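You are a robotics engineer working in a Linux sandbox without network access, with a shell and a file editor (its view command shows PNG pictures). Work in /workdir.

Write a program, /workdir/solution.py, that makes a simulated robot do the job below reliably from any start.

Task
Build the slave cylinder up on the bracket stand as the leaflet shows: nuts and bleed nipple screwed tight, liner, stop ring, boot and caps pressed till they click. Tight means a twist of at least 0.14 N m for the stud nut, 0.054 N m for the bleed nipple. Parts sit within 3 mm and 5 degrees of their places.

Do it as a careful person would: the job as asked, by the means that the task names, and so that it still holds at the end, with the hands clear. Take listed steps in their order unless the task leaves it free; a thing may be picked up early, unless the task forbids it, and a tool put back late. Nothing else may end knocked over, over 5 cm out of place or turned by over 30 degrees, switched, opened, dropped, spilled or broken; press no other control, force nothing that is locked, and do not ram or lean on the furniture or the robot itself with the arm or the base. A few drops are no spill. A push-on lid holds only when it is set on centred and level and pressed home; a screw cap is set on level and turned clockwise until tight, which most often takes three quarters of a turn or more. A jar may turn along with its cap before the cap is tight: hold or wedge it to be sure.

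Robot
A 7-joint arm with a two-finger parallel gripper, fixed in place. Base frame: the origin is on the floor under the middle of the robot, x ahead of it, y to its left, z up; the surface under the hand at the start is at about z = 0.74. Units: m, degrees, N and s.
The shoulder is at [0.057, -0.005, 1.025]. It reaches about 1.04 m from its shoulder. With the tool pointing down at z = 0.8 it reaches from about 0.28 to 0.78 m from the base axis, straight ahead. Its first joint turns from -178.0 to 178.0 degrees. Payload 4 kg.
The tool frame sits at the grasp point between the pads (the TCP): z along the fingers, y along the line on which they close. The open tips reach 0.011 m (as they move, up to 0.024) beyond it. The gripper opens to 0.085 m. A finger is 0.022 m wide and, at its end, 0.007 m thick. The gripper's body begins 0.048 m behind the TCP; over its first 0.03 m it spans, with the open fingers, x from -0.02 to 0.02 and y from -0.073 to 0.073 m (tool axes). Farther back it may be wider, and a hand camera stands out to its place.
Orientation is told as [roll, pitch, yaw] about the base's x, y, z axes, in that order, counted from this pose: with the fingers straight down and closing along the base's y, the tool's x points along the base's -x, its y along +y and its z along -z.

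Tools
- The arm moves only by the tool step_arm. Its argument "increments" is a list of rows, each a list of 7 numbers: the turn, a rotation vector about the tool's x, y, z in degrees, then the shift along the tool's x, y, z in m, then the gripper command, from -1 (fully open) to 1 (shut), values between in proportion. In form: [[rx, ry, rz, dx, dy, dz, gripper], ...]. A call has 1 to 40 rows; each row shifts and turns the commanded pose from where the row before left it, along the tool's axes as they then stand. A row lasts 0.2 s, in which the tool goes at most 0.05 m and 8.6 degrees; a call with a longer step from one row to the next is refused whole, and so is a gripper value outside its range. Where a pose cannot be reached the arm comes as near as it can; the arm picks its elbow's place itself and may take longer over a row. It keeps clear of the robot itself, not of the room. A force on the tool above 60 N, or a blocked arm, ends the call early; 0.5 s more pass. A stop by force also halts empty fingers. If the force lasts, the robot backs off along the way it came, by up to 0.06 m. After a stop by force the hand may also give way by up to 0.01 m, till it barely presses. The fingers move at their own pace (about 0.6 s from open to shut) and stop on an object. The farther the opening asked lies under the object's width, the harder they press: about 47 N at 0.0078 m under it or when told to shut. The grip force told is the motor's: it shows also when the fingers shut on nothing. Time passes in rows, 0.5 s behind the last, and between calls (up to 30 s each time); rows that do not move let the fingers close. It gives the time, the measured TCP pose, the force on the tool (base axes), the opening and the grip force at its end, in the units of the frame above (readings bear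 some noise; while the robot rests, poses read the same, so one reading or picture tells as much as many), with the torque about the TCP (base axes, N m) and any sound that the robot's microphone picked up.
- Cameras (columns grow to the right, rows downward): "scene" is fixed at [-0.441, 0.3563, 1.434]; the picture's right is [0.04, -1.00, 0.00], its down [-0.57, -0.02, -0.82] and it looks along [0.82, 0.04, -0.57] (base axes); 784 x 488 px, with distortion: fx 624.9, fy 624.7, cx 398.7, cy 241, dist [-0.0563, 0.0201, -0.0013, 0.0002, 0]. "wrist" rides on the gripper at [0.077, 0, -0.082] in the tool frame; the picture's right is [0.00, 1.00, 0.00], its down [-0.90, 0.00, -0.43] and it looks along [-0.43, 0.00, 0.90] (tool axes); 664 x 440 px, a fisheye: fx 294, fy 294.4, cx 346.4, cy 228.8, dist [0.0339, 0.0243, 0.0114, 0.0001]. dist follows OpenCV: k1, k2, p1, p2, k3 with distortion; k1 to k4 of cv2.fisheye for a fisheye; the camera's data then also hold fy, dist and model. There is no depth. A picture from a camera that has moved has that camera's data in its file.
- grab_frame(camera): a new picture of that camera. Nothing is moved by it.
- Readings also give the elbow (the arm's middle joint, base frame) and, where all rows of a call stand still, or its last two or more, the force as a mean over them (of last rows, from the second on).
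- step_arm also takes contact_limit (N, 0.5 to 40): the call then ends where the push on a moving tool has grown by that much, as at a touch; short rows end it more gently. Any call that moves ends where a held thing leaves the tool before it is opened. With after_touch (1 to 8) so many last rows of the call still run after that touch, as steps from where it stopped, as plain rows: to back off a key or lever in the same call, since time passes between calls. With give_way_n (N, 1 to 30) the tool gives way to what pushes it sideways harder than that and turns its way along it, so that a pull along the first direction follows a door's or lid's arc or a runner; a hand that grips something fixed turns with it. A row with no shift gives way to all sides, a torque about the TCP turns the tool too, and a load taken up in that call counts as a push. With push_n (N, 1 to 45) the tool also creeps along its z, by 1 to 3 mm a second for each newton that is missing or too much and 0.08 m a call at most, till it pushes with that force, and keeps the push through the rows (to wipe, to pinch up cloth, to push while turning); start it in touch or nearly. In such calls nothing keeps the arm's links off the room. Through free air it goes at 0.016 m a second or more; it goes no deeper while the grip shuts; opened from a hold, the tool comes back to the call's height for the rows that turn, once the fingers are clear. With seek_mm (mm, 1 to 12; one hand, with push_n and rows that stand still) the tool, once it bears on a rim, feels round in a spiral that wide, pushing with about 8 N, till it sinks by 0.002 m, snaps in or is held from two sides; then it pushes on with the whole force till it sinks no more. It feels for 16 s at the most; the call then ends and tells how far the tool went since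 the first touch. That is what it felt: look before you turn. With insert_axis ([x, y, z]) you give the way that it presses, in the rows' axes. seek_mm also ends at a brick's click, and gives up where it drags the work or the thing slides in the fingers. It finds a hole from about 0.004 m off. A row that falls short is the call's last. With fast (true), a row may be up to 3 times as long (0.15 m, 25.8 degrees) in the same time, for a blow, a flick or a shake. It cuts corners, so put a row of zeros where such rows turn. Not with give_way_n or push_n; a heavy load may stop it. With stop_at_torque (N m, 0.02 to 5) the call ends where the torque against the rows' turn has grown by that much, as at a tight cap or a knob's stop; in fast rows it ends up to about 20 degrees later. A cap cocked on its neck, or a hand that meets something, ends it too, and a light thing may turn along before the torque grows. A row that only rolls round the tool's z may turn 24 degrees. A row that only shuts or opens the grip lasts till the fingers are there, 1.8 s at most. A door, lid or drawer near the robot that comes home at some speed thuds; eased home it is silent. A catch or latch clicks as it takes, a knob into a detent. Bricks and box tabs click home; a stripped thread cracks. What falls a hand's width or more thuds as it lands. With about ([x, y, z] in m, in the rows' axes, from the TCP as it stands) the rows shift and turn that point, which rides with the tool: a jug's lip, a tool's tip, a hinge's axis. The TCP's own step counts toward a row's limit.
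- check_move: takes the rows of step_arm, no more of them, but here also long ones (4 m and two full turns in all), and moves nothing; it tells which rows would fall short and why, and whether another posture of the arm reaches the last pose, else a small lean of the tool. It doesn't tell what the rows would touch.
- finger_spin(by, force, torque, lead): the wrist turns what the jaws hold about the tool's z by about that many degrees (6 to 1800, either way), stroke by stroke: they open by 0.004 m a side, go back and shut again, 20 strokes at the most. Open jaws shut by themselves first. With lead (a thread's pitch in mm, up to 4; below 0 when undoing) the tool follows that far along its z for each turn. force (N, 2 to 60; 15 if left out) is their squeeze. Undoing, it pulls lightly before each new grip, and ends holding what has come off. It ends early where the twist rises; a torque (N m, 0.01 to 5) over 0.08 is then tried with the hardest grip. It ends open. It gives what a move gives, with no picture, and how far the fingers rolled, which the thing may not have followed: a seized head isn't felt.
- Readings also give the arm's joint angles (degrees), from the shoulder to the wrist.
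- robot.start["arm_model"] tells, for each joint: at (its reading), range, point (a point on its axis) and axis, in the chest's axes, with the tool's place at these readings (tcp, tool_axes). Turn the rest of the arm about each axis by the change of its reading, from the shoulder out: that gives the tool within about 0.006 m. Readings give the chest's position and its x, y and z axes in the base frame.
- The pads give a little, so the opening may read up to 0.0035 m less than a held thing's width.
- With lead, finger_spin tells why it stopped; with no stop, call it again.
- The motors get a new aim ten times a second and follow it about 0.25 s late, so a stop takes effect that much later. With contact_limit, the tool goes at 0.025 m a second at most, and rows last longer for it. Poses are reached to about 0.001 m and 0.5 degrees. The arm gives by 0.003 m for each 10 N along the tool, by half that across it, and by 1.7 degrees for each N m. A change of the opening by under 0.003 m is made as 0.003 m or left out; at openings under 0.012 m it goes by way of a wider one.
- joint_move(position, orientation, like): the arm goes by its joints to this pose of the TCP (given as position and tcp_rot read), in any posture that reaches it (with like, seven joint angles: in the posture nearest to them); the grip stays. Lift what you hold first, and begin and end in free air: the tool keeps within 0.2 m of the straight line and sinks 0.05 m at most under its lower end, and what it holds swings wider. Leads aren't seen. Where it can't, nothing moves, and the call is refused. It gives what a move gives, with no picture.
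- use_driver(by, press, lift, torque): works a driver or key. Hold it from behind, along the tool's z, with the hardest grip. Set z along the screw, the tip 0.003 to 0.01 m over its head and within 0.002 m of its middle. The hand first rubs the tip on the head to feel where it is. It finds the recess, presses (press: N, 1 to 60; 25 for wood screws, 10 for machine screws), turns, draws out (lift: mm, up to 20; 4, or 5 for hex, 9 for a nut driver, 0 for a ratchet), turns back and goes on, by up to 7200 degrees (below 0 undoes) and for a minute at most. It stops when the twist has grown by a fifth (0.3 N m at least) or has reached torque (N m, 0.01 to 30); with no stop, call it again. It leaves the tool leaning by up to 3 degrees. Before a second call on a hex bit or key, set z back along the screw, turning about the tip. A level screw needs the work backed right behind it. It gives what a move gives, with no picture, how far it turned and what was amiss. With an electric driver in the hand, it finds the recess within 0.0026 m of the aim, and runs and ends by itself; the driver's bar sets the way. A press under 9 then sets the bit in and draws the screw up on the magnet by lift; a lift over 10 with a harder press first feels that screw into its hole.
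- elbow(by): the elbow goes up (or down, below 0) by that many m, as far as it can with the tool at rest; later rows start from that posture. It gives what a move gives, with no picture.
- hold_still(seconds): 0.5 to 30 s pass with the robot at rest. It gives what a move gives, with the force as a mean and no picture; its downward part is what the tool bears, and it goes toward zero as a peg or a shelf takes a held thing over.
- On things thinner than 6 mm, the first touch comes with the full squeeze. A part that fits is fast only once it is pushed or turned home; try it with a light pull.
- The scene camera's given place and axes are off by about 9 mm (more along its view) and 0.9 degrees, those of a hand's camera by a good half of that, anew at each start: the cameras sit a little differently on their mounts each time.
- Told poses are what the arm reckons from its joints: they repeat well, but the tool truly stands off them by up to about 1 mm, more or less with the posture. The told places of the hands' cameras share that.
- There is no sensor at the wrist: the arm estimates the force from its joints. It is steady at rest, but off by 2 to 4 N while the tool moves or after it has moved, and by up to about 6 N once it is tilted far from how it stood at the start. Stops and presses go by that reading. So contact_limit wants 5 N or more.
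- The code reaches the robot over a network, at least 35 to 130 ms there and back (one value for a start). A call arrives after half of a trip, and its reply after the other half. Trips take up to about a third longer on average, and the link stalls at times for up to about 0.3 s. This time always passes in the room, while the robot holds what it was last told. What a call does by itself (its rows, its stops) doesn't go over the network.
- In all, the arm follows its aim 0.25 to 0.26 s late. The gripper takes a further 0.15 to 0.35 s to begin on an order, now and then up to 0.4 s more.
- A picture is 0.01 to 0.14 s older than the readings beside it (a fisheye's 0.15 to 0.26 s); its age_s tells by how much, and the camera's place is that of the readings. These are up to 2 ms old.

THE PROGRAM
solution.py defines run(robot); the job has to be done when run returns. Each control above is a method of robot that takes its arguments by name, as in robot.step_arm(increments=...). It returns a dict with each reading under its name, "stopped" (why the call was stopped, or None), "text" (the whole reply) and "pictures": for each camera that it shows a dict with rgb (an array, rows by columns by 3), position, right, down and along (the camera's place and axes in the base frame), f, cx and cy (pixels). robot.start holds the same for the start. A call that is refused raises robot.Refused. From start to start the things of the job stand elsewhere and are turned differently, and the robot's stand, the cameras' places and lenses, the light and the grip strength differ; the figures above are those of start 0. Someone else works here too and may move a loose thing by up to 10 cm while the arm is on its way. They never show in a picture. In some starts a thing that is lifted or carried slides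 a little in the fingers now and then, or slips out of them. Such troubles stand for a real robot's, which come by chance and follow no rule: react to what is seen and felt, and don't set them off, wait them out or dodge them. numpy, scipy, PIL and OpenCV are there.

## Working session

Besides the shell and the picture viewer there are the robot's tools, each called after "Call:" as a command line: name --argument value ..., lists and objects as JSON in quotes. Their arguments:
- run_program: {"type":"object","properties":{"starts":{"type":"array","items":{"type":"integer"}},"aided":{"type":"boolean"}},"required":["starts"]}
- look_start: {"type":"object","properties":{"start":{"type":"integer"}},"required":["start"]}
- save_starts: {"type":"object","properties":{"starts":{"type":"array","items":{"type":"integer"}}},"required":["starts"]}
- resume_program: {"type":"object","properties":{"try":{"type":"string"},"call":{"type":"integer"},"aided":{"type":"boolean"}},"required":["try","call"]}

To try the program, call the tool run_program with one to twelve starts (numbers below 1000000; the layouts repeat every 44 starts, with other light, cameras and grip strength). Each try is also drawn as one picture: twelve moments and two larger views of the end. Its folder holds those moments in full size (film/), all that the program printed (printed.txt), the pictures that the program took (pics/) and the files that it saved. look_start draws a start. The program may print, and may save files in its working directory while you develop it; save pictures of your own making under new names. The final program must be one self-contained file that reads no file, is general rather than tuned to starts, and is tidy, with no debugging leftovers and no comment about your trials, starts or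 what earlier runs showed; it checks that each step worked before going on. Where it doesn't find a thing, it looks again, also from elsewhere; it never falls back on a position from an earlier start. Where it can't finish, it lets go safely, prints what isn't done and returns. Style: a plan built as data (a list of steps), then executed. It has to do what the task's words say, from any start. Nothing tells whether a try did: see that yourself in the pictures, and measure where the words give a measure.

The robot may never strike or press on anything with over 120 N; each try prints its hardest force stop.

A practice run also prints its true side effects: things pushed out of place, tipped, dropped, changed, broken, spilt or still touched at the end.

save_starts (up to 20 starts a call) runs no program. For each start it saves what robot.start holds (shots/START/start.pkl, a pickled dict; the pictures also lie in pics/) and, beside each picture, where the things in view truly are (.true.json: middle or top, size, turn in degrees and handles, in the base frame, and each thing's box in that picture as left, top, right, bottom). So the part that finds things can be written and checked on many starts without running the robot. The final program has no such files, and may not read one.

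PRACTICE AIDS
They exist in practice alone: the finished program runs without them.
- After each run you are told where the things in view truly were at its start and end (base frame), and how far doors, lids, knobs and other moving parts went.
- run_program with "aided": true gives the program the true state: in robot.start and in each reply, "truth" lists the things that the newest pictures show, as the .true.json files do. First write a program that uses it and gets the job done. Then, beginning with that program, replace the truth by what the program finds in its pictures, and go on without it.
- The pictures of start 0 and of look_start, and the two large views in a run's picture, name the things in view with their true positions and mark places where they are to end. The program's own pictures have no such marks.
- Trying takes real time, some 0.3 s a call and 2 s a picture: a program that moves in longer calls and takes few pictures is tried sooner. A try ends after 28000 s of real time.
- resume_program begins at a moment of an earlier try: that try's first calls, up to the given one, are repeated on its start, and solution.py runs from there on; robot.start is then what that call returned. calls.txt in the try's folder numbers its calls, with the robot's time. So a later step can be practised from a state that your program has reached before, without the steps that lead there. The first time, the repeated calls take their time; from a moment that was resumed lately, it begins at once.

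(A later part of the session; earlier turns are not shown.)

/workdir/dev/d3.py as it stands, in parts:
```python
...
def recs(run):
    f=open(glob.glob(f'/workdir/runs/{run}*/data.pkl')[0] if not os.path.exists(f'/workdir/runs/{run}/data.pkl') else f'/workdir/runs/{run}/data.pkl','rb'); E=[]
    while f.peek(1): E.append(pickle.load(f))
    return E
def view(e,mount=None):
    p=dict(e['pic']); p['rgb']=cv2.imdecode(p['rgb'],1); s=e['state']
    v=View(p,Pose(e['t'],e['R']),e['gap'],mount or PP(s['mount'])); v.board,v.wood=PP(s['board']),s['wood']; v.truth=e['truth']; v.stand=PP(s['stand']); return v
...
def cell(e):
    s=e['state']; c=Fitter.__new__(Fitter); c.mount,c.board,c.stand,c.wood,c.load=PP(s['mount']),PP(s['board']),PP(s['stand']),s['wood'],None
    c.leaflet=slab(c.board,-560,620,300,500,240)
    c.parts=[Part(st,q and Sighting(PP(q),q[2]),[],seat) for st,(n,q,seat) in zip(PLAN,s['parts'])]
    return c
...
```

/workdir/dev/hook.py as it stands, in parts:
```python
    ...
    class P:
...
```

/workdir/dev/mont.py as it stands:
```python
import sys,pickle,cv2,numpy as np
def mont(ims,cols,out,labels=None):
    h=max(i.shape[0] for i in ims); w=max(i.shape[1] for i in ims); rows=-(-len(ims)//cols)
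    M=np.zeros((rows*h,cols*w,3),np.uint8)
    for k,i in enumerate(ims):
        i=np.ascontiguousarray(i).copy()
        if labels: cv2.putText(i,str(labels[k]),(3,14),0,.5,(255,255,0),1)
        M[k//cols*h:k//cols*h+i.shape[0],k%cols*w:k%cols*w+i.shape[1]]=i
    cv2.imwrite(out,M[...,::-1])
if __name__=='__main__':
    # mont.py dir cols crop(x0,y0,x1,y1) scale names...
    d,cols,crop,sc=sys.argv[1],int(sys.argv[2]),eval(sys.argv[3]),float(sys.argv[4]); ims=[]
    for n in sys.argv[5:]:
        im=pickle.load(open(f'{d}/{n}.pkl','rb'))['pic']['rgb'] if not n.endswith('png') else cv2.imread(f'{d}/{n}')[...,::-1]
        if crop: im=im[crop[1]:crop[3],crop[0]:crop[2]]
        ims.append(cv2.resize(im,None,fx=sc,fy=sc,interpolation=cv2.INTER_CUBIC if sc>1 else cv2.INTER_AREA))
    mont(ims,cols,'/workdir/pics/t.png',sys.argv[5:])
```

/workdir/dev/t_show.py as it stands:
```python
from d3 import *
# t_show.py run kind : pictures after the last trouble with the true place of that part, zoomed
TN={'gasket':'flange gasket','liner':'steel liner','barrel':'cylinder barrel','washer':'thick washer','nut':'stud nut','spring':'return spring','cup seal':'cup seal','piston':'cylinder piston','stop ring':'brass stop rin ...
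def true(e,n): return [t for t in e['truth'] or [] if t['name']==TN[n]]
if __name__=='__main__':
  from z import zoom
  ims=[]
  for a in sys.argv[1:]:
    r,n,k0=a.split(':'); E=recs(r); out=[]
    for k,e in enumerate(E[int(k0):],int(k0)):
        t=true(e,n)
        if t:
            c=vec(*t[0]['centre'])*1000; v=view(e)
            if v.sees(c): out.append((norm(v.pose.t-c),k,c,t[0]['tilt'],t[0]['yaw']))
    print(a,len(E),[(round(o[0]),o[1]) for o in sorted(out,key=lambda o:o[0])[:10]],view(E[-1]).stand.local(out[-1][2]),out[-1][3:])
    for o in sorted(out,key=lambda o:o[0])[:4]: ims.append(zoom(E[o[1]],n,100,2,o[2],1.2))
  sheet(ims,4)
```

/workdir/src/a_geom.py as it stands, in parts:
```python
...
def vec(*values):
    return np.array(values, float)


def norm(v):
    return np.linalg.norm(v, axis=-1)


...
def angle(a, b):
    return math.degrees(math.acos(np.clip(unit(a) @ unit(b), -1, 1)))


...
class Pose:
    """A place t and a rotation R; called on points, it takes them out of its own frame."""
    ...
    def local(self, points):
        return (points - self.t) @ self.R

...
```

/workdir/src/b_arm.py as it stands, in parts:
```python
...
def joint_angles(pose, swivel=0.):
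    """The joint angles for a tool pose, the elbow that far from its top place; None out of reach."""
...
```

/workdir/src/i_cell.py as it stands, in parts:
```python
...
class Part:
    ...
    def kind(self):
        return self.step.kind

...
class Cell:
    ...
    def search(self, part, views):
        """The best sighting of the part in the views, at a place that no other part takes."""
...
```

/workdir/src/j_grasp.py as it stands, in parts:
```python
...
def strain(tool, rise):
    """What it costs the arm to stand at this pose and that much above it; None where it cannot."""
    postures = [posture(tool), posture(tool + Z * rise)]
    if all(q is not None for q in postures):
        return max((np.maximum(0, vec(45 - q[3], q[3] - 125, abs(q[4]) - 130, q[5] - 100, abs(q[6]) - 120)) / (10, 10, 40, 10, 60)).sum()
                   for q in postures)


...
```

```bash
cd /workdir; cat dev/d3.py dev/t_f.py; dev/G 061_start27 "400 +inspect|inspect rod" 14 0 240; ls runs/061_start27/pics | head -5; python dev/d3.py 061_start27:57,58,59,61 2>&1 | tail -3
```

```text
from lib import *
KN={k.name:k for k in PLAINEST_FIRST}
PP=lambda p:p and Pose(*p[:2])
def recs(run):
    f=open(glob.glob(f'/workdir/runs/{run}*/data.pkl')[0] if not os.path.exists(f'/workdir/runs/{run}/data.pkl') else f'/workdir/runs/{run}/data.pkl','rb'); E=[]
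    while f.peek(1): E.append(pickle.load(f))
    return E
def view(e,mount=None):
    p=dict(e['pic']); p['rgb']=cv2.imdecode(p['rgb'],1); s=e['state']
    v=View(p,Pose(e['t'],e['R']),e['gap'],mount or PP(s['mount'])); v.board,v.wood=PP(s['board']),s['wood']; v.truth=e['truth']; v.stand=PP(s['stand']); return v
def over(e,k=1):
    v=view(e); im=v.rgb.clip(0,255).astype(np.uint8).copy(); im=cv2.resize(im,None,fx=k,fy=k,interpolation=cv2.INTER_CUBIC); pr=lambda P:(v.project(P)+.5)*k-.5
    if v.stand:
        for o,p in ((stand_edges,v.stand),(board_edges,v.board)): dots(im,pr(p(o(p.local(v.pose.t))[0])),(0,255,0),.7)
    for n,s,seat in e['state']['parts']:
        if s: p=PP(s); P=p(KN[n].shape.outline(p.local(v.pose.t))[0]); dots(im,pr(P[v.sees(P)]),(255,0,255),.6)
    cv2.putText(im,e['name'],(5,15),0,.5,(255,255,0),1); return im
def sheet(ims,cols,path='/workdir/pics/t.png'):
    ims=ims+[ims[0]*0]*(-len(ims)%cols); cv2.imwrite(path,np.vstack([np.hstack(ims[i:i+cols]) for i in range(0,len(ims),cols)])[...,::-1])
def cell(e):
    s=e['state']; c=Fitter.__new__(Fitter); c.mount,c.board,c.stand,c.wood,c.load=PP(s['mount']),PP(s['board']),PP(s['stand']),s['wood'],None
    c.leaflet=slab(c.board,-560,620,300,500,240)
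    c.parts=[Part(st,q and Sighting(PP(q),q[2]),[],seat) for st,(n,q,seat) in zip(PLAN,s['parts'])]
    return c
if __name__=='__main__':
    ims=[]
    for a in sys.argv[1:]:
        r,ks=a.split(':'); E=recs(r); ims+=[over(E[int(k)]) for k in ks.split(',')]
    sheet(ims,min(3 if len(ims)>4 else 2,len(ims)))
from t_show import *
import time
def test(r,n,ks):
    E=recs(r); c=cell(E[ks[-1]]); part=[p for p in c.parts if p.kind.name==n][0]; part.fitted=False; part.handled=True; part.seen=None
    V=[view(E[k]) for k in ks]; t=[true(E[k],n) for k in ks if true(E[k],n)][-1][0]; T=vec(*t['centre'])*1000
    print(r,n,'true',c.stand.local(T),t['tilt'],'dist',[round(norm(v.pose.t-T)) for v in V])
    print('  peaks',[(c.stand.local(p).round(),round(l,2)) for p,l in colour_peaks(part.kind,part.kind.patch,V,c.board,c.supports(),6)])
    t0=time.time(); s=c.search(part,V)
    print('  ->',s and (s.attitude,c.stand.local(s.pose.t).round(1),round(angle(s.pose.z,Z)),round(s.quality,2),round(s.lead)),round(time.time()-t0),'s')
    return c,part,s
if __name__=='__main__':
  for r in ('045_start2','045_start7','045_start31','044_start38'):
    E=recs(r); print(r,[(k,e['name']) for k,e in enumerate(E) if k and e['name']!=E[k-1]['name']][-40:][:0])
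    import itertools
    print([(k0[0][0],len(k0),n) for n,g in itertools.groupby(enumerate(E),key=lambda x:x[1]['name']) for k0 in [list(g)] if n.startswith('find')][:8])
400 inspect rod True standing [352.4 47.4 37.] tilt 0 q 0.40 lead 31 err [1. 0. 0.2] 0 p55
400 grasp_for rod skew0 cost 0.3 tilt 0->0 open 20 drop 1.0 p55
405 lower short 0.0 tip [354.1 47.3 50.6] tilt 0 gap 20.3 sq 0 F [0.2 0.7 1.3] p56
407 ! step_arm stopped in row 4: the held thing left the tool; the commanded pose is now the measured one None
407 TROUBLE take rod a move was stopped: stopped in row 4: the held thing left the tool; the commanded pose is now the measured one | tip [354.4 47.5 90.4] tilt 0 gap 0.0 sq 49 F [1.1 2.9 0.1] ow 4: the held thing left th p56 ['[353.1 48.1 
417 find rod None lying [128.8 -62.2 14.6] tilt 90 q 0.27 lead 23 err [236.9 -82.5 22.6] 0 p59
424 inspect rod True lying [118.6 -66.2 13.6] tilt 90 q 0.13 lead 43 err [247. -86.9 23.6] 0 p61
424 grasp_for rod None p61
424 grasp_for rod None p61
424 grasp_for rod None p61
424 grasp_for rod skew90 cost 3.7 tilt 10->0 open 85 drop 0.2 p61
430 lower short 0.0 tip [119.5 -74.9 15.9] tilt 10 gap 85.1 sq 0 F [-0.6 3.3 0.6] p62
431 TROUBLE take rod the rod is not gripped | tip [119.5 -74.2 10.9] tilt 10 gap 71.2 sq 0 F [-0.5 3.2 0.7] p62 ['[353.8 48.8 37.2] 0 -41.0']
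441 inspect rod True lying [113.3 -66.3 14.9] tilt 90 q 0.18 lead 40 err [250.7 -90.6 22.3] 0 p64
441 grasp_for rod None p64
000_scene.json
000_scene.png
000_wrist.json
000_wrist.png
003_wrist.json
```

View /workdir/pics/t.png

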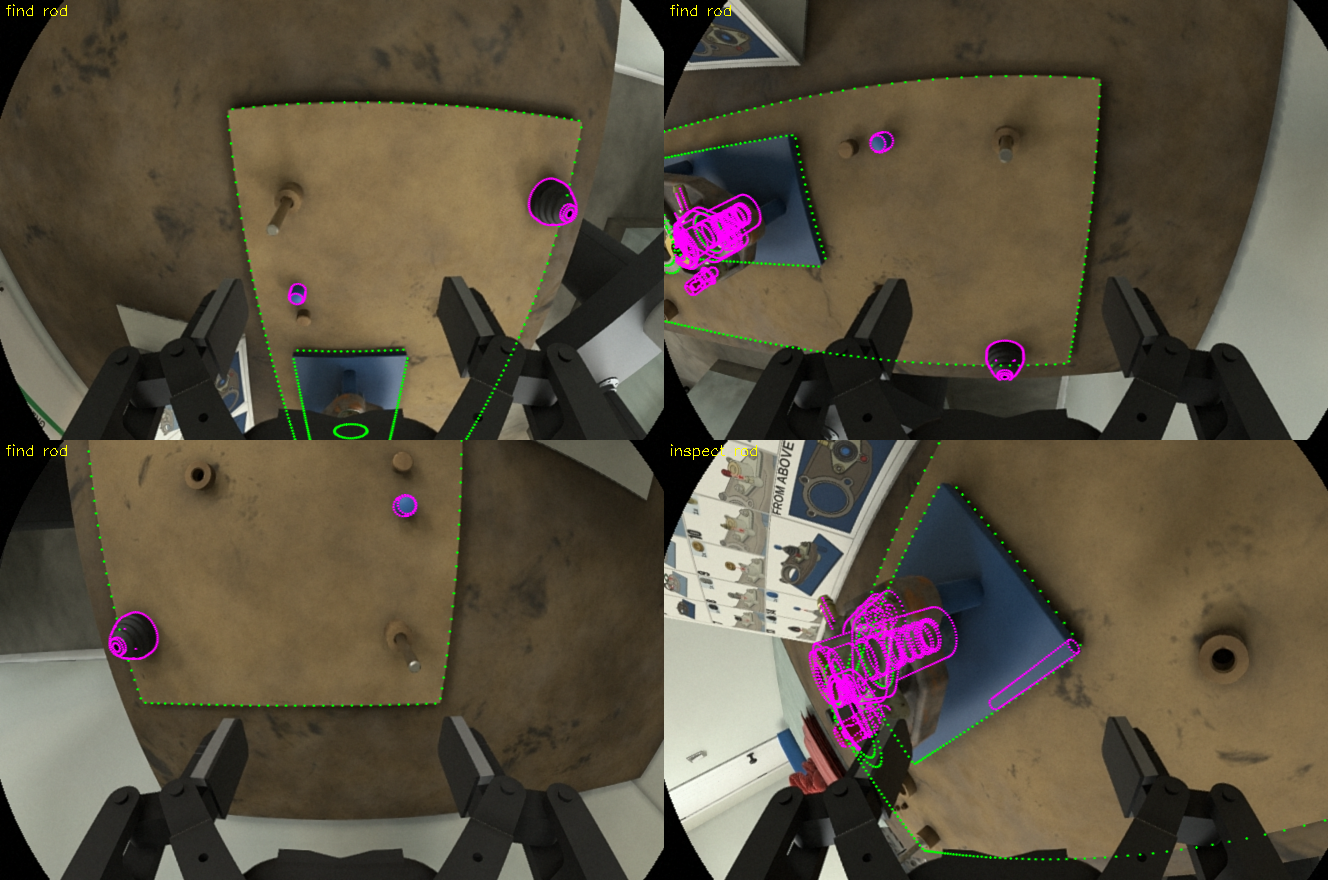

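```bash
cd /workdir/dev; cat > t_r.py <<'E'
from t_show import *
import time, lib
def cands(r,n,ks):
    E=recs(r); c=cell(E[ks[-1]]); part=[p for p in c.parts if p.kind.name==n][0]; part.fitted=False; part.handled=True; part.seen=None
    V=[view(E[k]) for k in ks]; t=[true(E[k],n) for k in ks if true(E[k],n)]
    if t:
        t=t[-1][0]; T=vec(*t['centre'])*1000
        print(r,n,'true',c.stand.local(T).round(),t['tilt'],'dist',[round(norm(v.pose.t-T)) for v in V])
    G=c.search.__globals__; ex=G['examine']
    def spy(kind,views,place,reach,*a):
        t0=time.time(); s=ex(kind,views,place,reach,*a)
        print('   lead',c.stand.local(place).round(),round(reach),'->',s.attitude,c.stand.local(s.pose.t).round(),round(angle(s.pose.z,Z)),'q',round(s.quality,2),'score',round(s.score),round(time.time()-t0,1),'s')
        return s
    G['examine']=spy
    s=c.search(part,V); G['examine']=ex
    print('  ->',s and (s.attitude,c.stand.local(s.pose.t).round(1),round(angle(s.pose.z,Z)),round(s.quality,2),round(s.lead)))
    return c,part,V
if __name__=='__main__':
    for a in sys.argv[1:]:
        r,n,ks=a.split(':'); cands(r,n,[int(k) for k in ks.split(',')])
E
head -12 lib.py; python t_r.py 061_start27:rod:57,58,59; grep -l "find rod" ../runs/*/log.txt; cd ..; dev/G 061_start45 "inspect bleed" 60 0 260
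```

```text
import glob,pickle,json,sys,time,os
exec(''.join(open(f).read() for f in sorted(glob.glob('/workdir/src/*.py'))))
from mont import mont
np.set_printoptions(suppress=True,linewidth=200,precision=2)
def truth0(s):
    th={}
    for c in('scene','wrist'):
        for t in json.load(open(f'/workdir/shots/{s%44}/pics/000_{c}.true.json'))['things']: th[(t['name'],tuple(t.get('centre',[])))]=t
    return list(th.values())
def true_board(s):
    g=[t for t in truth0(s) if 'gasket' in t['name']][0]; R=turn(Z*g['yaw']); o=vec(*g['centre'])*1000-R@vec(-303,35,0)
    o=R@(np.round(R.T@o/50)*50); return Pose((o[0],o[1],752),R)
061_start27 rod true [354.  49.  37.] 0 dist [221, 203, 219]
   lead [166. 129.  -6.] 35 -> lying [125. 137.  -8.] 90 q 0.56 score 77 0.6 s
  -> ('lying', array([125.2, 136.8,  -7.9]), 90, np.float64(0.56), 57)
../runs/061_start27/log.txt
348 inspect bleed nipple True lying [297.2 22.1 6.4] tilt 90 q 0.26 lead 13 err [0.3 -0.9 -0.6] 90 p53
348 grasp_for bleed nipple skew0 cost 9.3 tilt 10->80 open 25 drop 4.0 p53
354 lower short 0.0 tip [295.8 20.5 3.4] tilt 10 gap 25.5 sq 0 F [-0.8 -0.9 -0.3] p54
360 tb bleed nipple True m 0.25 seat [-0.1 -0. 0.] INHAND [0.9 -0.1 -0.6] tilt 0/0 p55
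362 lower short 0.0 tip [86.3 -30. 154.4] tilt 79 gap 12.0 sq 38 F [-1.8 -0.4 0.3] p55
365 work_in short 43.5 of 1.8 tip [85.8 -25.8 142.3] tilt 79 gap 12.0 sq 37 F [-1.8 -0.9 0.8] p55
365 TROUBLE set_in bleed nipple the bleed nipple does not go in | tip [85.8 -25.8 142.3] tilt 79 gap 12.0 sq 37 F [-1.8 -0.9 0.8] p55 ['[87.1 -34. 169.7] 0 117.0']
370 lower short 0.0 tip [296.4 19. 5.4] tilt 10 gap 12.0 sq 37 F [-0.1 -1.7 -1.1] p55
378 inspect bleed nipple True lying [299.4 19.8 6.3] tilt 90 q 0.22 lead 27 err [0.2 -0.2 -0.6] 90 p57
378 grasp_for bleed nipple skew0 cost 9.1 tilt 10->80 open 25 drop 4.0 p57
382 lower short 0.0 tip [298.8 17.2 3.2] tilt 10 gap 24.9 sq 0 F [-0.1 -0.9 -0.2] p58
388 tb bleed nipple True m 0.42 seat [-0.1 -0. 0.] INHAND [-2.4 0.4 3.9] tilt 2/0 SLID p59
391 lower short 3.6 tip [81.4 -33. 103.] tilt 80 gap 12.3 sq 35 F [2. -0.1 1.] STOP p59
393 ! step_arm stopped in row 5: it sank and bears again, or is held from two sides; the commanded pose is now the measured one None
393 work_in short -2.3 of 1.8 tip [69.2 -29.8 97.] tilt 80 gap 12.0 sq 34 F [-0.8 -0.8 1.5] ow 5: it sank and bears agai p59
395 set_in bleed nipple tip [68.7 -29.4 118.8] tilt 80 gap 18.8 sq 0 F [0.6 0. 0.6] p59
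399 lower short 0.0 tip [85.5 -36.5 90.] tilt 0 gap 18.8 sq 0 F [-1. -1.6 -1.2] p59
400 TROUBLE screw bleed nipple the bleed nipple is not on its thread | tip [85.2 -36.1 89.4] tilt 0 gap 8.1 sq 0 F [0.7 -0.6 -1.2] p59 ['[82.6 -35.3 124.7] 2 161.0']
406 lower short 0.0 tip [85.3 -36.4 103.6] tilt 0 gap 35.3 sq 0 F [0. -0.7 0.5] p59
412 lower short 0.0 tip [85.3 -36.6 90.] tilt 0 gap 35.6 sq 0 F [0.1 -1.2 0.3] p59
414 straighten bleed nipple False p59
416 tb bleed nipple True m 0.40 seat [-0.1 -0. 0.] p60
416 hos bleed nipple dz -1 q -0.20 true [-20.4 11.9 -24.9] 71 p60
419 tb bleed nipple True m 0.40 seat [-0.1 -0. 0.] p61
419 hos bleed nipple dz 0 q -0.10 true [-20.5 11.8 -24.9] 71 p61
422 tb bleed nipple True m 0.48 seat [-0.2 -0. 0.] p62
422 hos bleed nipple dz 2 q -0.21 true [-20.3 11.6 -24.9] 71 p62
427 inspect bleed nipple False standing [85.5 -36.6 97.2] tilt 0 q 0.00 lead 0 err [-20.2 11.8 -29.5] 71 p64
436 find bleed nipple None leaning [63.6 -42.4 68.7] tilt 106 q 0.06 lead 1 err [-0.7 0.4 -1.] 71 p67
451 inspect bleed nipple False leaning [63.6 -42.4 68.7] tilt 106 q 0.06 lead 1 err [-0.7 0.4 -1.] 71 p71
479 find bleed nipple None standing [71.7 -65.5 25.1] tilt 180 q -0.02 lead 3 err [10. 22.4 42.6] 71 p80
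486 inspect bleed nipple False standing [71.7 -65.5 25.1] tilt 180 q -0.02 lead 3 err [10. 22.4 42.6] 71 p82
496 find bleed nipple None lying [44.2 88.2 6.4] tilt 90 q 0.01 lead 9 err [-79.9 -105.4 61.4] 71 p85
503 inspect bleed nipple False lying [44.2 88.2 6.4] tilt 90 q 0.01 lead 9 err [-79.9 -105.4 61.4] 71 p87
555 find bleed nipple None lying [56.4 23.3 16.9] tilt 90 q 0.01 lead 1 err [-42.4 -51. 50.9] 71 p104
555 inspect bleed nipple False lying [56.4 23.3 16.9] tilt 90 q 0.01 lead 1 err [-42.4 -51. 50.9] 71 p104
606 TROUBLE find bleed nipple the bleed nipple is not to be seen | tip [400.7 22.2 139.3] tilt 0 gap 85.1 sq 0 F [0.1 -0.7 -0.8] p121 ['[62.9 -42.7 67.7] 71 -162.0']
626 find bleed nipple None leaning [64.4 -43. 68.8] tilt 61 q 0.09 lead 13 err [-0.9 1.4 -1.1] 71 p127
641 inspect bleed nipple False leaning [63.8 -42.5 69.1] tilt 109 q 0.02 lead 5 err [-0.8 0.5 -1.4] 71 p131
669 find bleed nipple None standing [65.7 -65.8 24.4] tilt 180 q -0.05 lead 5 err [14.5 18.3 43.4] 71 p140
676 inspect bleed nipple False standing [65.7 -65.8 24.4] tilt 180 q -0.05 lead 5 err [14.5 18.3 43.4] 71 p142
686 find bleed nipple None lying [46. 85.1 6.4] tilt 90 q 0.04 lead 11 err [-78.9 -101.9 61.4] 71 p145
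693 inspect bleed nipple False lying [46. 85.1 6.4] tilt 90 q 0.04 lead 11 err [-78.9 -101.9 61.4] 71 p147
745 find bleed nipple None lying [54. 25.4 16.9] tilt 90 q -0.01 lead 6 err [-42.2 -54.2 50.9] 71 p164
745 inspect bleed nipple False lying [54. 25.4 16.9] tilt 90 q -0.01 lead 6 err [-42.2 -54.2 50.9] 71 p164
796 TROUBLE find bleed nipple the bleed nipple is not to be seen | tip [400.3 21.4 139.3] tilt 0 gap 85.1 sq 0 F [-0.4 -1.2 1.1] p181 ['[62.9 -42.7 67.7] 71 -162.0']
796 TROUBLE fit bleed nipple the bleed nipple could not be fitted | tip [400.3 21.4 139.3] tilt 0 gap 85.1 sq 0 F [-0.4 -1.2 1.1] p181 ['[62.9 -42.7 67.7] 71 -162.0']
```

```bash
cd /workdir; cat src/b_arm.py; sed -n 355,368p runs/061_start45/calls.txt | cut -c1-400; grep -E "^ *(35[5-9]|36[0-6]) " runs/061_start45/log.txt | cut -c1-250
```

```text
# ---------------------------------------------------------------- arm and hand

SHOULDER = vec(60, 0, 1024.8)
UPPER_ARM, FOREARM, WRIST_TO_TCP = 420.8, 314.3, 309.5
JOINT_LIMITS = vec(172, 122, 172, 141, 172, 114, 172)
FINGERS_DOWN = np.diag([-1., 1, -1])
WIDE = 85.


def tip_reach(gap):
    """How far the finger tips stand beyond the TCP at this opening."""
    return 57.15 * math.sqrt(1 - (gap / 114.3 - .1028) ** 2) - 33.2


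def joint_angles(pose, swivel=0.):
    """The joint angles for a tool pose, the elbow that far from its top place; None out of reach."""
    wrist = pose.t - WRIST_TO_TCP * pose.z - SHOULDER
    span = norm(wrist)
    bend = (span ** 2 - UPPER_ARM ** 2 - FOREARM ** 2) / (2 * UPPER_ARM * FOREARM)
    if not -1 < bend < .95:
        return None
    along = wrist / span
    up = turn(along * swivel) @ unit(Z - along * along[2])
    lift = math.acos((UPPER_ARM ** 2 + span ** 2 - FOREARM ** 2) / (2 * UPPER_ARM * span))
    upper = along * math.cos(lift) + up * math.sin(lift)
    side = 1 if upper[:2] @ along[:2] > 0 else -1
    q = [bearing(side * upper), side * angle(upper, Z)]
    R = turn(Z * q[0]) @ turn(Y * q[1])
    for link in (wrist - UPPER_ARM * upper, pose.z):
        q += [-bearing(link @ R), angle(link @ R, Z)]
        R = R @ turn(-Z * q[-2]) @ turn(Y * q[-1])
    q = vec(*q, -bearing(-pose.x @ R))
    return q if (abs(q) < JOINT_LIMITS).all() else None


def posture(pose):
    """The joint angles for a pose with the elbow as high as the joints allow, or None."""
    for swivel in (0, 15, -15, 30, -30):
        q = joint_angles(pose, swivel)
        if q is not None:
            return q
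    return None


def tool_pose(q):
    """The tool pose at these joint angles."""
    R, t = np.eye(3), SHOULDER
    for roll, bend, length in zip(q[0:6:2] * (1, -1, -1), q[1:6:2], (UPPER_ARM, FOREARM, WRIST_TO_TCP)):
        R = R @ turn(Z * roll) @ turn(Y * bend)
        t = t + length * R[:, 2]
    return Pose(t, R @ turn(Z * (180 - q[6])))


def hand_blocks(gap):
    """The hand at this opening, as convex blocks of 8 corners each, in the tool frame."""
    tip, inner = tip_reach(gap), gap / 2

    def block(front, back):
        return vec(*[(x, y, z) for z, x0, x1, y0, y1 in (front, back) for x in (x0, x1) for y in (y0, y1)])

    finger = [block((tip, -11, 11, inner, inner + 7), (tip - 38, -11, 11, inner, inner + 7)),
              block((tip - 12, -8, 8, inner + 7, inner + 10), (tip - 38, -8, 8, inner + 7, inner + 14)),
              block((tip - 37, -18, 18, inner + 1, inner + 15), (tip - 52, -19, 19, inner - 4, inner + 32)),
              block((tip - 50, -19, 19, inner - 4, inner + 32), (-72, -20, 20, 8, 66 + inner / 6))]
    return finger + [b * (1, -1, 1) for b in finger] + [
        block((-48, -20, 20, -20, 20), (-78, -20, 20, -40, 40)),
        block((-78, -38, 38, -68, 68), (-140, -42, 42, -45, 45)),
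        block((-70, 58, 100, -24, 24), (-125, 30, 115, -24, 24)),
        block((-140, -75, 75, -50, 50), (-360, -55, 55, -55, 55))]


def grip_order(gap):
    return float(np.clip(1 - 2 * gap / WIDE, -1, 1))


class Arm:
    """Moves the robot and keeps its last readings, the pose it was sent to and the opening asked."""

    def __init__(self, robot):
        self.robot, self.clicked = robot, False
        self.read(robot.start)
        self.aim, self.opening = self.pose, self.gap

    def read(self, reply):
        self.reply = reply
        R = Rotation.from_euler('xyz', reply['tcp_rot'], degrees=True).as_matrix() @ FINGERS_DOWN
        self.pose = Pose(vec(*reply['position']) * 1000, R)
        self.joints = vec(*reply['joint angles'])
        self.force = vec(*reply['ft_force'])
        self.gap, self.squeeze = reply['finger_gap'] * 1000, reply['grasp_force']
        self.stopped = reply['stopped'] or ''
        self.clicked |= any(sound in (reply.get('heard') or '') for sound in ('snap', 'click'))

    def rows(self, start, goal, opening, step=48., degrees=8.4):
        """The rows of a straight move."""
        spin = Rotation.from_matrix(start.R.T @ goal.R).as_rotvec(degrees=True)
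        if norm(spin[:2]) < 1e-3 and norm(goal.t - start.t) < 1:
            degrees = 23.9
        count = max(1, math.ceil(max(norm(goal.t - start.t) / step, norm(spin) / degrees)))
        shift = (goal.t - start.t) / count / 1000
        return [[*(spin / count).tolist(), *(shift @ start.R @ turn(spin * k / count)).tolist(), grip_order(opening)]
                for k in range(count)]

    def move(self, *goals, step=48., still=0, **options):
        """Goes through the goals in turn: a pose is a straight move, a number an opening of the jaws."""
        rows, at = [], self.aim
        for goal in goals:
            if isinstance(goal, Pose):
                rows += self.rows(at, goal, self.opening, step)
                at = goal
            else:
                self.opening = goal
                rows += self.rows(at, at, goal)
        rows += self.rows(at, at, self.opening) * still
        for first in range(0, len(rows), 40):
            self.read(self.robot.step_arm(increments=rows[first:first + 40], **options))
            if self.stopped:
                at = self.pose
                break
        self.aim = at
        return not self.stopped

    def swing(self, goal, joints=None, halvings=2):
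        """Goes to a pose by the joints, which also puts the elbow back on top; in halves where the way is refused.
        False if no way is found."""
        joints = posture(goal) if joints is None else joints
        if joints is None or halvings < 0:
            return False
        rpy = roll_pitch_yaw(goal.R @ FINGERS_DOWN)
        try:
            self.read(self.robot.joint_move(position=(goal.t / 1000).tolist(), orientation=rpy, like=joints.tolist()))
        except self.robot.Refused:
            half = (self.joints + joints) / 2
            return self.swing(tool_pose(half), half, halvings - 1) and self.swing(goal, joints, halvings - 1)
        self.aim = self.pose if self.stopped else goal
        if self.stopped:
            raise Trouble(f'a move was stopped: {self.stopped}')
        return True

    def picture(self):
        return self.robot.grab_frame(camera='wrist')['pictures']['wrist']


355 917.5 s step_arm
356 918.9 s step_arm
357 920.6 s step_arm
358 926.9 s joint_move
359 928.3 s step_arm
360 928.4 s grab_frame
361 930.1 s step_arm
362 933.3 s step_arm
363 945.8 s step_arm
364 958.4 s step_arm
365 970.9 s step_arm
366 972.1 s step_arm
367 973.3 s step_arm
368 979.7 s joint_move
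 356    919 take bleed nipple tip [296.3  20.8  32.5] tilt 10 gap 12.0 sq 38 F [ 0.1 -0.9 -0.3]   cpu 0 pic 54
 360    928 take_bearings bleed nipple True stand [-0.9  0.   0. ] match 0.25 seat [-0.1 -0.   0. ] INHAND [ 0.9 -0.1 -0.6] tilt 0/0 cpu 0 pic 55
 362    933 lower  short 0.0 tip [ 86.3 -30.  154.4] tilt 79 gap 12.0 sq 38 F [-1.8 -0.4  0.3]   cpu 0 pic 55
 365    971 work_in  short 43.5 of 1.8 tip [ 85.8 -25.8 142.3] tilt 79 gap 12.0 sq 37 F [-1.8 -0.9  0.8]   cpu 0 pic 55
 365    971 TROUBLE set_in bleed nipple the bleed nipple does not go in | tip [ 85.8 -25.8 142.3] tilt 79 gap 12.0 sq 37 F [-1.8 -0.9  0.8]   pic 55 ['[ 87.1 -34.  169.7] 0 117.0']
```

```bash
cd /workdir; cat dev/hook.py; sed -n 1,106p src/a_geom.py | grep -n -A40 "SHOULDER" | head -90
```

```text
# ---- dev hook: records pictures and a log
import pickle as _pk, time as _tm, traceback as _tb, copy as _cp
np.set_printoptions(suppress=True,linewidth=200,precision=1)
_TAG=['']; _C=[None]; _N=[0]; _PIC=[0]
_TRUE={'gasket':'flange gasket','liner':'steel liner','barrel':'cylinder barrel','washer':'thick washer','nut':'stud nut','spring':'return spring','cup seal':'cup seal','piston':'cylinder piston','stop ring':'brass stop ring','bleed nipple':'bleed nipple','red cap':'red dust cap','rod':'clutch rod','boot':'rubber boot','blue tip':'blue rod tip'}
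def _log(*a):
    with open('log.txt','a') as f: print('%4d %6.0f'%(_N[0],_C[0].arm.reply['t'] if _C[0] else 0),*a,file=f)
def _tip(c):
    a=c.arm; return 'tip %s tilt %.0f gap %.1f sq %.0f F %s %s %s'%(c.stand.local(a.pose((0,0,tip_reach(a.gap)))) if c.stand else '',tilt(a.pose),a.gap,a.squeeze,a.force,(a.stopped or '')[12:40],'')
def _truth(c,kind):
    return ['%s %s %s'%(c.stand.local(vec(*t['centre'])*1000),t['tilt'],t['yaw']) for t in (getattr(c,'truth',None) or []) if t['name']==_TRUE[kind.name]]
_init=Cell.__init__
def _init2(self,robot,plan):
    class P:
        Refused=robot.Refused; start=robot.start
        def __getattr__(s,n):
            f=getattr(robot,n)
            def g(**k):
                _N[0]+=1
                try: r=f(**k)
                except robot.Refused as e: _log('   ! refused',n,e); _N[0]-=1; raise
                if n!='grab_frame' and (r.get('heard') or (r.get('stopped') and 'changed by as much' not in r['stopped'])): _log('   !',n,r.get('stopped'),r.get('heard'))
                return r
            return g
    _init(self,P(),plan); _C[0]=self
Cell.__init__=_init2
_look=Cell.look
def _look2(self):
    r=self.arm.robot.grab_frame(camera='wrist'); p=dict(r['pictures']['wrist'])
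    self.arm.picture=lambda: r['pictures']['wrist']
    v=_look(self); p['rgb']=cv2.imencode('.png',p['rgb'])[1]
    st=dict(mount=(self.mount.t,self.mount.R),wood=self.wood,board=self.board and (self.board.t,self.board.R),stand=self.stand and (self.stand.t,self.stand.R),parts=[(q.kind.name,q.seen and (q.seen.pose.t,q.seen.pose.R,q.seen.attitude),q.fitted) for q in self.parts],hold=self.held and (self.held.kind.name,self.hold.t,self.hold.R))
    with open('data.pkl','ab') as f: _pk.dump(dict(name=_TAG[0],pic=p,t=self.arm.pose.t,R=self.arm.pose.R,gap=self.arm.gap,truth=r.get('truth'),q=self.arm.joints,time=self.arm.reply['t'],state=st,call=_N[0]),f)
    self.truth=r.get('truth'); _PIC[0]+=1
    return v
Cell.look=_look2
def _save(c):
    pp=lambda p:p and (p.t,p.R)
    _pk.dump(dict(mount=pp(c.mount),board=pp(c.board),stand=pp(c.stand),leaflet=c.leaflet,wood=c.wood,aim=pp(c.arm.aim),opening=c.arm.opening,parts=[(q.seen and (pp(q.seen.pose),q.seen.attitude),q.fitted) for q in c.parts]),open('state%04d.pkl'%_N[0],'wb'))
def _restore(robot,path):
    d=_pk.load(open(path,'rb')); P=lambda p:p and Pose(*p); c=Fitter(robot,PLAN); _N[0]=int(path[-8:-4])
    c.mount,c.board,c.stand,c.leaflet,c.wood,c.arm.aim,c.arm.opening=P(d['mount']),P(d['board']),P(d['stand']),d['leaflet'],d['wood'],P(d['aim']),d['opening']
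    for q,(s,seat) in zip(c.parts,d['parts']): q.seen,q.fitted=s and Sighting(P(s[0]),s[1]),seat
    return c
def _wrap(name,info=None):
    f=getattr(Fitter,name)
    def g(self,*a,**k):
        part=a[0] if a and hasattr(a[0],'kind') else None; old=_TAG[0]
        if part: _TAG[0]=f'{name} {part.kind.name}'
        t0=_tm.process_time()
        try: r=f(self,*a,**k)
        except Trouble as e:
            if not getattr(e,'told',0): _log('TROUBLE',_TAG[0],e,'|',_tip(self),'pic',_PIC[0]-1,_truth(self,part.kind) if part and self.stand else ''); e.told=1
            raise
        finally: _TAG[0]=old
        if name not in('locate','bring','check','check_hold'): _log(name,part.kind.name if part else '',info(self,r,*a) if info else _tip(self),'cpu %.0f'%(_tm.process_time()-t0),'pic',_PIC[0]-1)
        if name in('fit','survey'): _save(self)
        return r
    g.__name__=name; setattr(Fitter,name,g)
def _near(c,part,p):
    T=[t for t in (getattr(c,'truth',None) or []) if t['name']==_TRUE[part.kind.name]]
    if not T: return None,''
    t=min(T,key=lambda t:norm(vec(*t['centre'])*1000-p)); return vec(*t['centre'])*1000-p,t['tilt']
def _seen(c,r,part,*a):
    s=part.seen
    return '%s %s %s tilt %.0f q %.2f lead %.0f err %s %s'%(r,s.attitude,c.stand.local(s.pose.t),angle(s.pose.z,Z),s.quality,s.lead,*_near(c,part,s.pose.t)) if s else 'none'
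def _inhand(c):
    if not c.held: return ''
    exp=c.arm.pose*c.hold.inverse(); d,t=_near(c,c.held,exp.t)
    if d is None: return 'INHAND ?'
    d=d-exp.R@{'gasket':vec(0,0,0),'barrel':vec(2,3,0)}.get(c.held.kind.name,Z*0)
    return 'INHAND %s tilt %s/%.0f%s'%(d@c.arm.pose.R,t,angle(exp.z,Z),' SLID' if norm(d)>2.8 or abs(t-angle(exp.z,Z))>4 else '')
def _gr(c,g,part,grip,goal):
    return 'skew%d '%grip.skew+'cost %.1f tilt %.0f->%.0f open %.0f drop %.1f'%(g.cost,tilt(part.seen.pose*g.hold),tilt(g.release*g.hold),g.opening,g.release.t[2]-goal.poses[0].t[2]) if g else None
for _n,_i in dict(survey=lambda *a:'',find=_seen,inspect=_seen,grasp_for=_gr,take=None,set_in=None,set_down=None,press=None,screw=None,sink=None,check=lambda *a:'',fit=lambda *a:'',free_hand=None,find_stand=lambda c,*a:c.board.local(c.stand.t),lay_anew=lambda *a:'',locate=lambda *a:'',bring=lambda *a:'',
    straighten=lambda c,r,p:r,level=None,nudge=None,check_hold=lambda c,*a:_inhand(c),bear_down=None,height_over_seat=lambda c,r,p,s:'dz %d q %.2f true %s %s'%(*r,*_near(c,p,c.seat(p).t)),push=lambda c,r,*a:'%s short %.1f F %s'%(c.arm.clicked,r,c.arm.force),
    work_in=lambda c,r,g,s,*a:'short %.1f of %.1f '%(c.arm.pose.t[2]-g.t[2],s)+_tip(c),lower=lambda c,r,*a:'short %.1f '%r+_tip(c),take_bearings=lambda c,r,p,v:'%s stand %s match %.2f seat %s %s'%(r,c.board.local(c.stand.t),match([v],c.mounted_edges,c.stand),c.stand.local(c.seat(p).t)-p.step.seat.t,_inhand(c))).items():
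    if hasattr(Fitter,_n): _wrap(_n,_i)
SEEN,SUNK=Fitter.check,Fitter.sink
for _s in PLAN: _s.finish=[functools.partial(getattr(Fitter,x.func.__name__),**x.keywords) if hasattr(x,'func') else getattr(Fitter,x.__name__) for x in _s.finish]
def _part(f,kind): return [p for p in f.parts if p.kind is kind][0]
```

```bash
cd /workdir/dev; ls ../runs/061_start45 | head -30; cat ../src/j_grasp.py; cat > /tmp/a.py <<'E'
import sys; sys.path.insert(0,'/workdir/dev')
from d3 import *
E=recs('061_start45')
for k in (55,59):
    e=E[k]; P=Pose(e['t'],e['R']); print(e['q'],P.t,P.z,P.x)
    for dz in (0,-20,-40,-55,-70):
        print('  ',dz,[ (s,joint_angles(P+Z*dz,s)) for s in (0,15,-15,30,-30) if joint_angles(P+Z*dz,s) is not None][:2], strain(P+Z*dz,20))
E
python /tmp/a.py
```

```text
calls.txt
data.pkl
film
film.png
log.txt
pics
printed.txt
solution.py
state0021.pkl
state0041.pkl
state0099.pkl
state0120.pkl
state0139.pkl
state0161.pkl
state0196.pkl
state0235.pkl
state0259.pkl
state0281.pkl
state0306.pkl
state0341.pkl
# ---------------------------------------------------------------- choosing a grasp

HOVER = 16.


@dataclass
class Goal:
    """Where a part is to go: poses that will do, the least and most height above them at which it may be let go,
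    how far the fingers may lean then, and what each pose costs later on."""
    poses: list
    drop: tuple
    slant: float = 95.
    costs: list = ()


@dataclass
class Grasp:
    """A way to take a part to a goal: the tool's pose in the part's frame, and the part's pose where it is let go."""
    cost: float
    grip: Grip
    hold: Pose
    opening: float
    release: Pose


def spun(degrees):
    return Pose(R=turn(Z * degrees))


def tilt(pose):
    """How far the fingers point away from straight down."""
    return angle(pose.z, -Z)


@functools.cache
def holds(kind, grip, lean):
    """The tool poses in a part's frame, leaning so far about its y, with enough of it between the pads: (cost, pose)."""
    tip, length, found = tip_reach(grip.width), grip.zone[1] - grip.zone[0], []
    zone = Z * (np.linspace(*grip.zone, 31)[:, None] - kind.shape.height / 2)
    R = turn(Y * lean) @ FINGERS_DOWN
    depths = np.arange(2.5 - length / 2, length / 2 + 4.6, max(.7, length / 10))
    for aside, depth in itertools.product((0, -3, 3, -6, 6, -8, 8), depths):
        hold = Pose(zone.mean(0) - R @ (aside, 0, tip - depth), R)
        x, _, z = hold.local(zone).T
        share = np.clip(np.minimum(11 - abs(x), tip - z) / 3.5, 0, 1).mean()
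        if share > grip.bite and abs(aside) <= grip.play:
            found.append((3 * (1 - share) + abs(aside) / 8 + abs(depth) / 40, Pose(R=turn(X * lean * grip.skew / 90)) * hold))
    return found


def strain(tool, rise):
    """What it costs the arm to stand at this pose and that much above it; None where it cannot."""
    postures = [posture(tool), posture(tool + Z * rise)]
    if all(q is not None for q in postures):
        return max((np.maximum(0, vec(45 - q[3], q[3] - 125, abs(q[4]) - 130, q[5] - 100, abs(q[6]) - 120)) / (10, 10, 40, 10, 60)).sum()
                   for q in postures)


def taking(part, grip, tool, fixed, loose):
    """What it costs to bring the hand round a part at this pose, and the opening for that; None where it cannot be done."""
    grazing = tool + Z * max(0, 3.9 - part.kind.shape.height)
    if clearance(grazing, grip.width, fixed, enough=1) < .9:
        return None
    for spare in (12, 8, 5):
        opening = min(WIDE, grip.width + spare)
        room = clearance(tool, opening, loose, enough=7)
        if room > 1.5 + spare / 4 and clearance(grazing, opening, fixed + part.prisms(), enough=1) > .9:
            return (7 - room) / 4 + (12 - spare) / 6, opening


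def reachable(goal, hold):
    """The poses of a goal that the arm can bring a part to with this hold, cheapest first: (cost, pose)."""
    found = []
    for place, later in itertools.zip_longest(goal.poses, goal.costs, fillvalue=0):
        tool = place * hold
        cost = strain(tool, goal.drop[1] + HOVER + 20) if tilt(tool) < goal.slant else None
        if cost is not None:
            found.append((cost + later + (tilt(tool) / 35) ** 2 + 2 * max(0, -tool.x[2]), place))
    return sorted(found, key=lambda pair: pair[0])


def letting_go(grip, hold, places, drop, prisms):
    """The least cost of letting a part go over one of the places, (cost, pose), and its pose then; or None."""
    (least, most), best, failures = drop, None, 0
    for cost, pose in places:
        if failures > 7 + len(places) // 3 or (best and cost > best[0] - .3):
            break
        tool = pose * hold + Z * least
        lift = lift_needed(tool, min(WIDE, grip.width + 6), prisms)
        if lift <= most - least:
            lift = max(lift, lift_needed(tool, grip.width, prisms))
        cost += lift / (most - least + 1)
        if lift <= most - least and (best is None or cost < best[0]):
            best = cost, pose + Z * (least + lift)
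        else:
            failures += 1
    return best


def choose_grasp(part, grip, goal, fixed, loose):
    """The best grasp that takes a part from where it rests to the goal, or None."""
    kind, pose, options = part.kind, part.seen.pose, []
    floor = pose(kind.shape.hull)[:, 2].min() - 7
    tips = vec(*[(x, y * grip.width / 2, tip_reach(grip.width)) for x in (-11, 11) for y in (-1, 1)])

    @functools.cache
    def places(lean, keyed):
        return reachable(goal, spun(keyed) * holds(kind, grip, lean)[0][1])

    @functools.cache
    def release(lean, keyed, hold):
        return letting_go(grip, spun(keyed) * hold, places(lean, keyed), goal.drop, fixed + loose)

    for lean, spin in itertools.product((-90, 90) if grip.skew else range(-170, 181, 10), grip.spins):
        turned, keyed = pose * spun(spin), spin * kind.keyed
        tool = turned * holds(kind, grip, lean)[0][1]
        allowed = tilt(tool) < 53 and sum(angle(tool.z, barred) < 12 for barred in part.barred) < 2
        cost = strain(tool, HOVER + kind.shape.height) if allowed and places(lean, keyed) else None
        if cost is not None:
            cost += (tilt(tool) / 30) ** 2 + 2 * abs(tool.y[2]) + places(lean, keyed)[0][0]
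            options += [(cost + more, lean, spin, hold) for more, hold in holds(kind, grip, lean) if turned(hold(tips))[:, 2].min() > floor]
    best, patience = None, 150
    for cost, lean, spin, hold in sorted(options, key=lambda option: option[0]):
        if best and (cost > best.cost - .3 or patience < 0):
            break
        keyed = spin * kind.keyed
        if release(lean, keyed, hold):
            effort, place = release(lean, keyed, hold)
            cost += effort - places(lean, keyed)[0][0]
            if best is None or cost < best.cost - .3:
                patience -= best is not None
                take = taking(part, grip, pose * spun(spin) * hold, fixed, loose)
                if take and (best is None or cost + take[0] < best.cost):
                    best = Grasp(cost + take[0], grip, spun(spin) * hold, take[1], place * spun(keyed - spin))
    return best


def choose_shove(part, prisms, far=30.):
    """The best way to push a part along the ground with the back of a finger: (tool pose, shift), or None."""
    hull, middle = part.seen.pose(part.kind.shape.hull), part.seen.pose.t
    floor, options = hull[:, 2].min(), []
    walls = [p for p in prisms if p[2] > floor + 3]
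    for way in map(heading, range(0, 360, 15)):
        room = [np.maximum(*distances(hull + way * k, walls)).min() for k in np.linspace(0, far, 6)]
        if min(room) > min(room[0], 2) - 2:
            behind = vec(*middle[:2], floor) + way * (((hull - middle) @ way).min() - 14)
            cost = way @ unit(middle * (1, 1, 0)) * np.clip(norm(middle[:2]) / 200 - 2.7, -1, 1) - min(room[-1], 25) / 10
            for R, aside in itertools.product(LOOKS[abs(LOOKS[:, :, 1] @ way) > .95], (0, -6, 6, -11, 11)):
                tool = Pose(behind - R @ (aside, 0, tip_reach(0)), R)
                options.append((cost + tilt(tool) / 24 + abs(aside) / 10, tool, way))
    for _, tool, way in sorted(options, key=lambda option: option[0]):
        track = [tool + way * k for k in np.linspace(0, far + 7, 4)]
        if all(strain(pose, 40) is not None for pose in track[::3]):
            lifts = list(itertools.takewhile(lambda lift: lift < middle[2] - floor + 1,
                                             (lift_needed(pose, 0, prisms, margin=1.2) for pose in track)))
            if len(lifts) == len(track):
                return tool + Z * max(lifts), way * far
    return None
[  51.4   62.   -43.8  131.1  102.7  117.7 -175.4] [403.8 304.2 928. ] [ 0.98 -0.01 -0.18] [0.18 0.01 0.98]
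   0 [] None
   -20 [(-30, array([108.09,  60.15,  34.41, 131.65,  95.7 ,  50.91, 171.59]))] None
   -40 [(-15, array([ 95.73,  58.72,  17.02, 130.81,  96.64,  66.14, 170.57])), (-30, array([107.24,  63.41,  32.71, 130.81,  95.78,  51.34, 168.69]))] 1.52483430221999
   -55 [(0, array([ 82.76,  59.72,   0.  , 130.04,  98.22,  81.17, 170.64])), (-15, array([ 95.37,  61.31,  16.35, 130.04,  96.77,  66.44, 168.63]))] 1.4585148134034602
   -70 [(0, array([ 82.76,  62.33,   0.  , 129.16,  98.48,  81.42, 168.92])), (15, array([ 70.46,  63.85, -15.73, 129.16, 100.65,  96.05, 171.38]))] 1.3856314103300904
[ -3.9  57.4  -0.4 121.1 -86.   79.5  -1.9] [422.4 283.  882.4] [-0.    0.98 -0.18] [-0.   -0.18 -0.98]
   0 [(0, array([ -3.4 ,  57.34,  -0.  , 121.04, -86.29,  79.8 ,  -1.88])), (15, array([-15.98,  58.95, -17.08, 121.04, -81.89,  65.4 ,  -3.44]))] 0.0
   -20 [(0, array([ -3.4 ,  60.5 ,  -0.  , 120.06, -86.68,  79.67,   0.34])), (15, array([-15.55,  62.03, -16.32, 120.06, -82.12,  65.31,  -1.14]))] 0.0
   -40 [(0, array([ -3.4 ,  63.63,  -0.  , 118.9 , -87.04,  79.56,   2.33])), (15, array([-15.17,  65.09, -15.63, 118.9 , -82.27,  65.26,   0.93]))] 0.0
   -55 [(0, array([ -3.4 ,  65.95,   0.  , 117.9 , -87.29,  79.5 ,   3.67])), (15, array([-14.92,  67.36, -15.14, 117.9 , -82.34,  65.25,   2.32]))] 0.0
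   -70 [(0, array([ -3.4 ,  68.24,  -0.  , 116.81, -87.51,  79.44,   4.89])), (15, array([-14.69,  69.6 , -14.68, 116.81, -82.36,  65.26,   3.58]))] 0.0
```

```bash
cd /workdir/dev; cat t_show.py; python t_show.py "061_start45:bleed nipple:65" 2>&1 | tail -3
```

```text
from d3 import *
# t_show.py run kind : pictures after the last trouble with the true place of that part, zoomed
TN={'gasket':'flange gasket','liner':'steel liner','barrel':'cylinder barrel','washer':'thick washer','nut':'stud nut','spring':'return spring','cup seal':'cup seal','piston':'cylinder piston','stop ring':'brass stop ring','bleed nipple':'bleed nipple','red cap':'red dust cap','rod':'clutch rod','boot':'rubber boot','blue tip':'blue rod tip'}
def true(e,n): return [t for t in e['truth'] or [] if t['name']==TN[n]]
if __name__=='__main__':
  from z import zoom
  ims=[]
  for a in sys.argv[1:]:
    r,n,k0=a.split(':'); E=recs(r); out=[]
    for k,e in enumerate(E[int(k0):],int(k0)):
        t=true(e,n)
        if t:
            c=vec(*t[0]['centre'])*1000; v=view(e)
            if v.sees(c): out.append((norm(v.pose.t-c),k,c,t[0]['tilt'],t[0]['yaw']))
    print(a,len(E),[(round(o[0]),o[1]) for o in sorted(out,key=lambda o:o[0])[:10]],view(E[-1]).stand.local(out[-1][2]),out[-1][3:])
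    for o in sorted(out,key=lambda o:o[0])[:4]: ims.append(zoom(E[o[1]],n,100,2,o[2],1.2))
  sheet(ims,4)
061_start45:bleed nipple:65 182 [(117, 82), (118, 142), (144, 130), (144, 71), (145, 69), (145, 129), (145, 68), (145, 131), (145, 70), (146, 128)] [ 62.85 -42.68  67.74] (71, -162.0)
```

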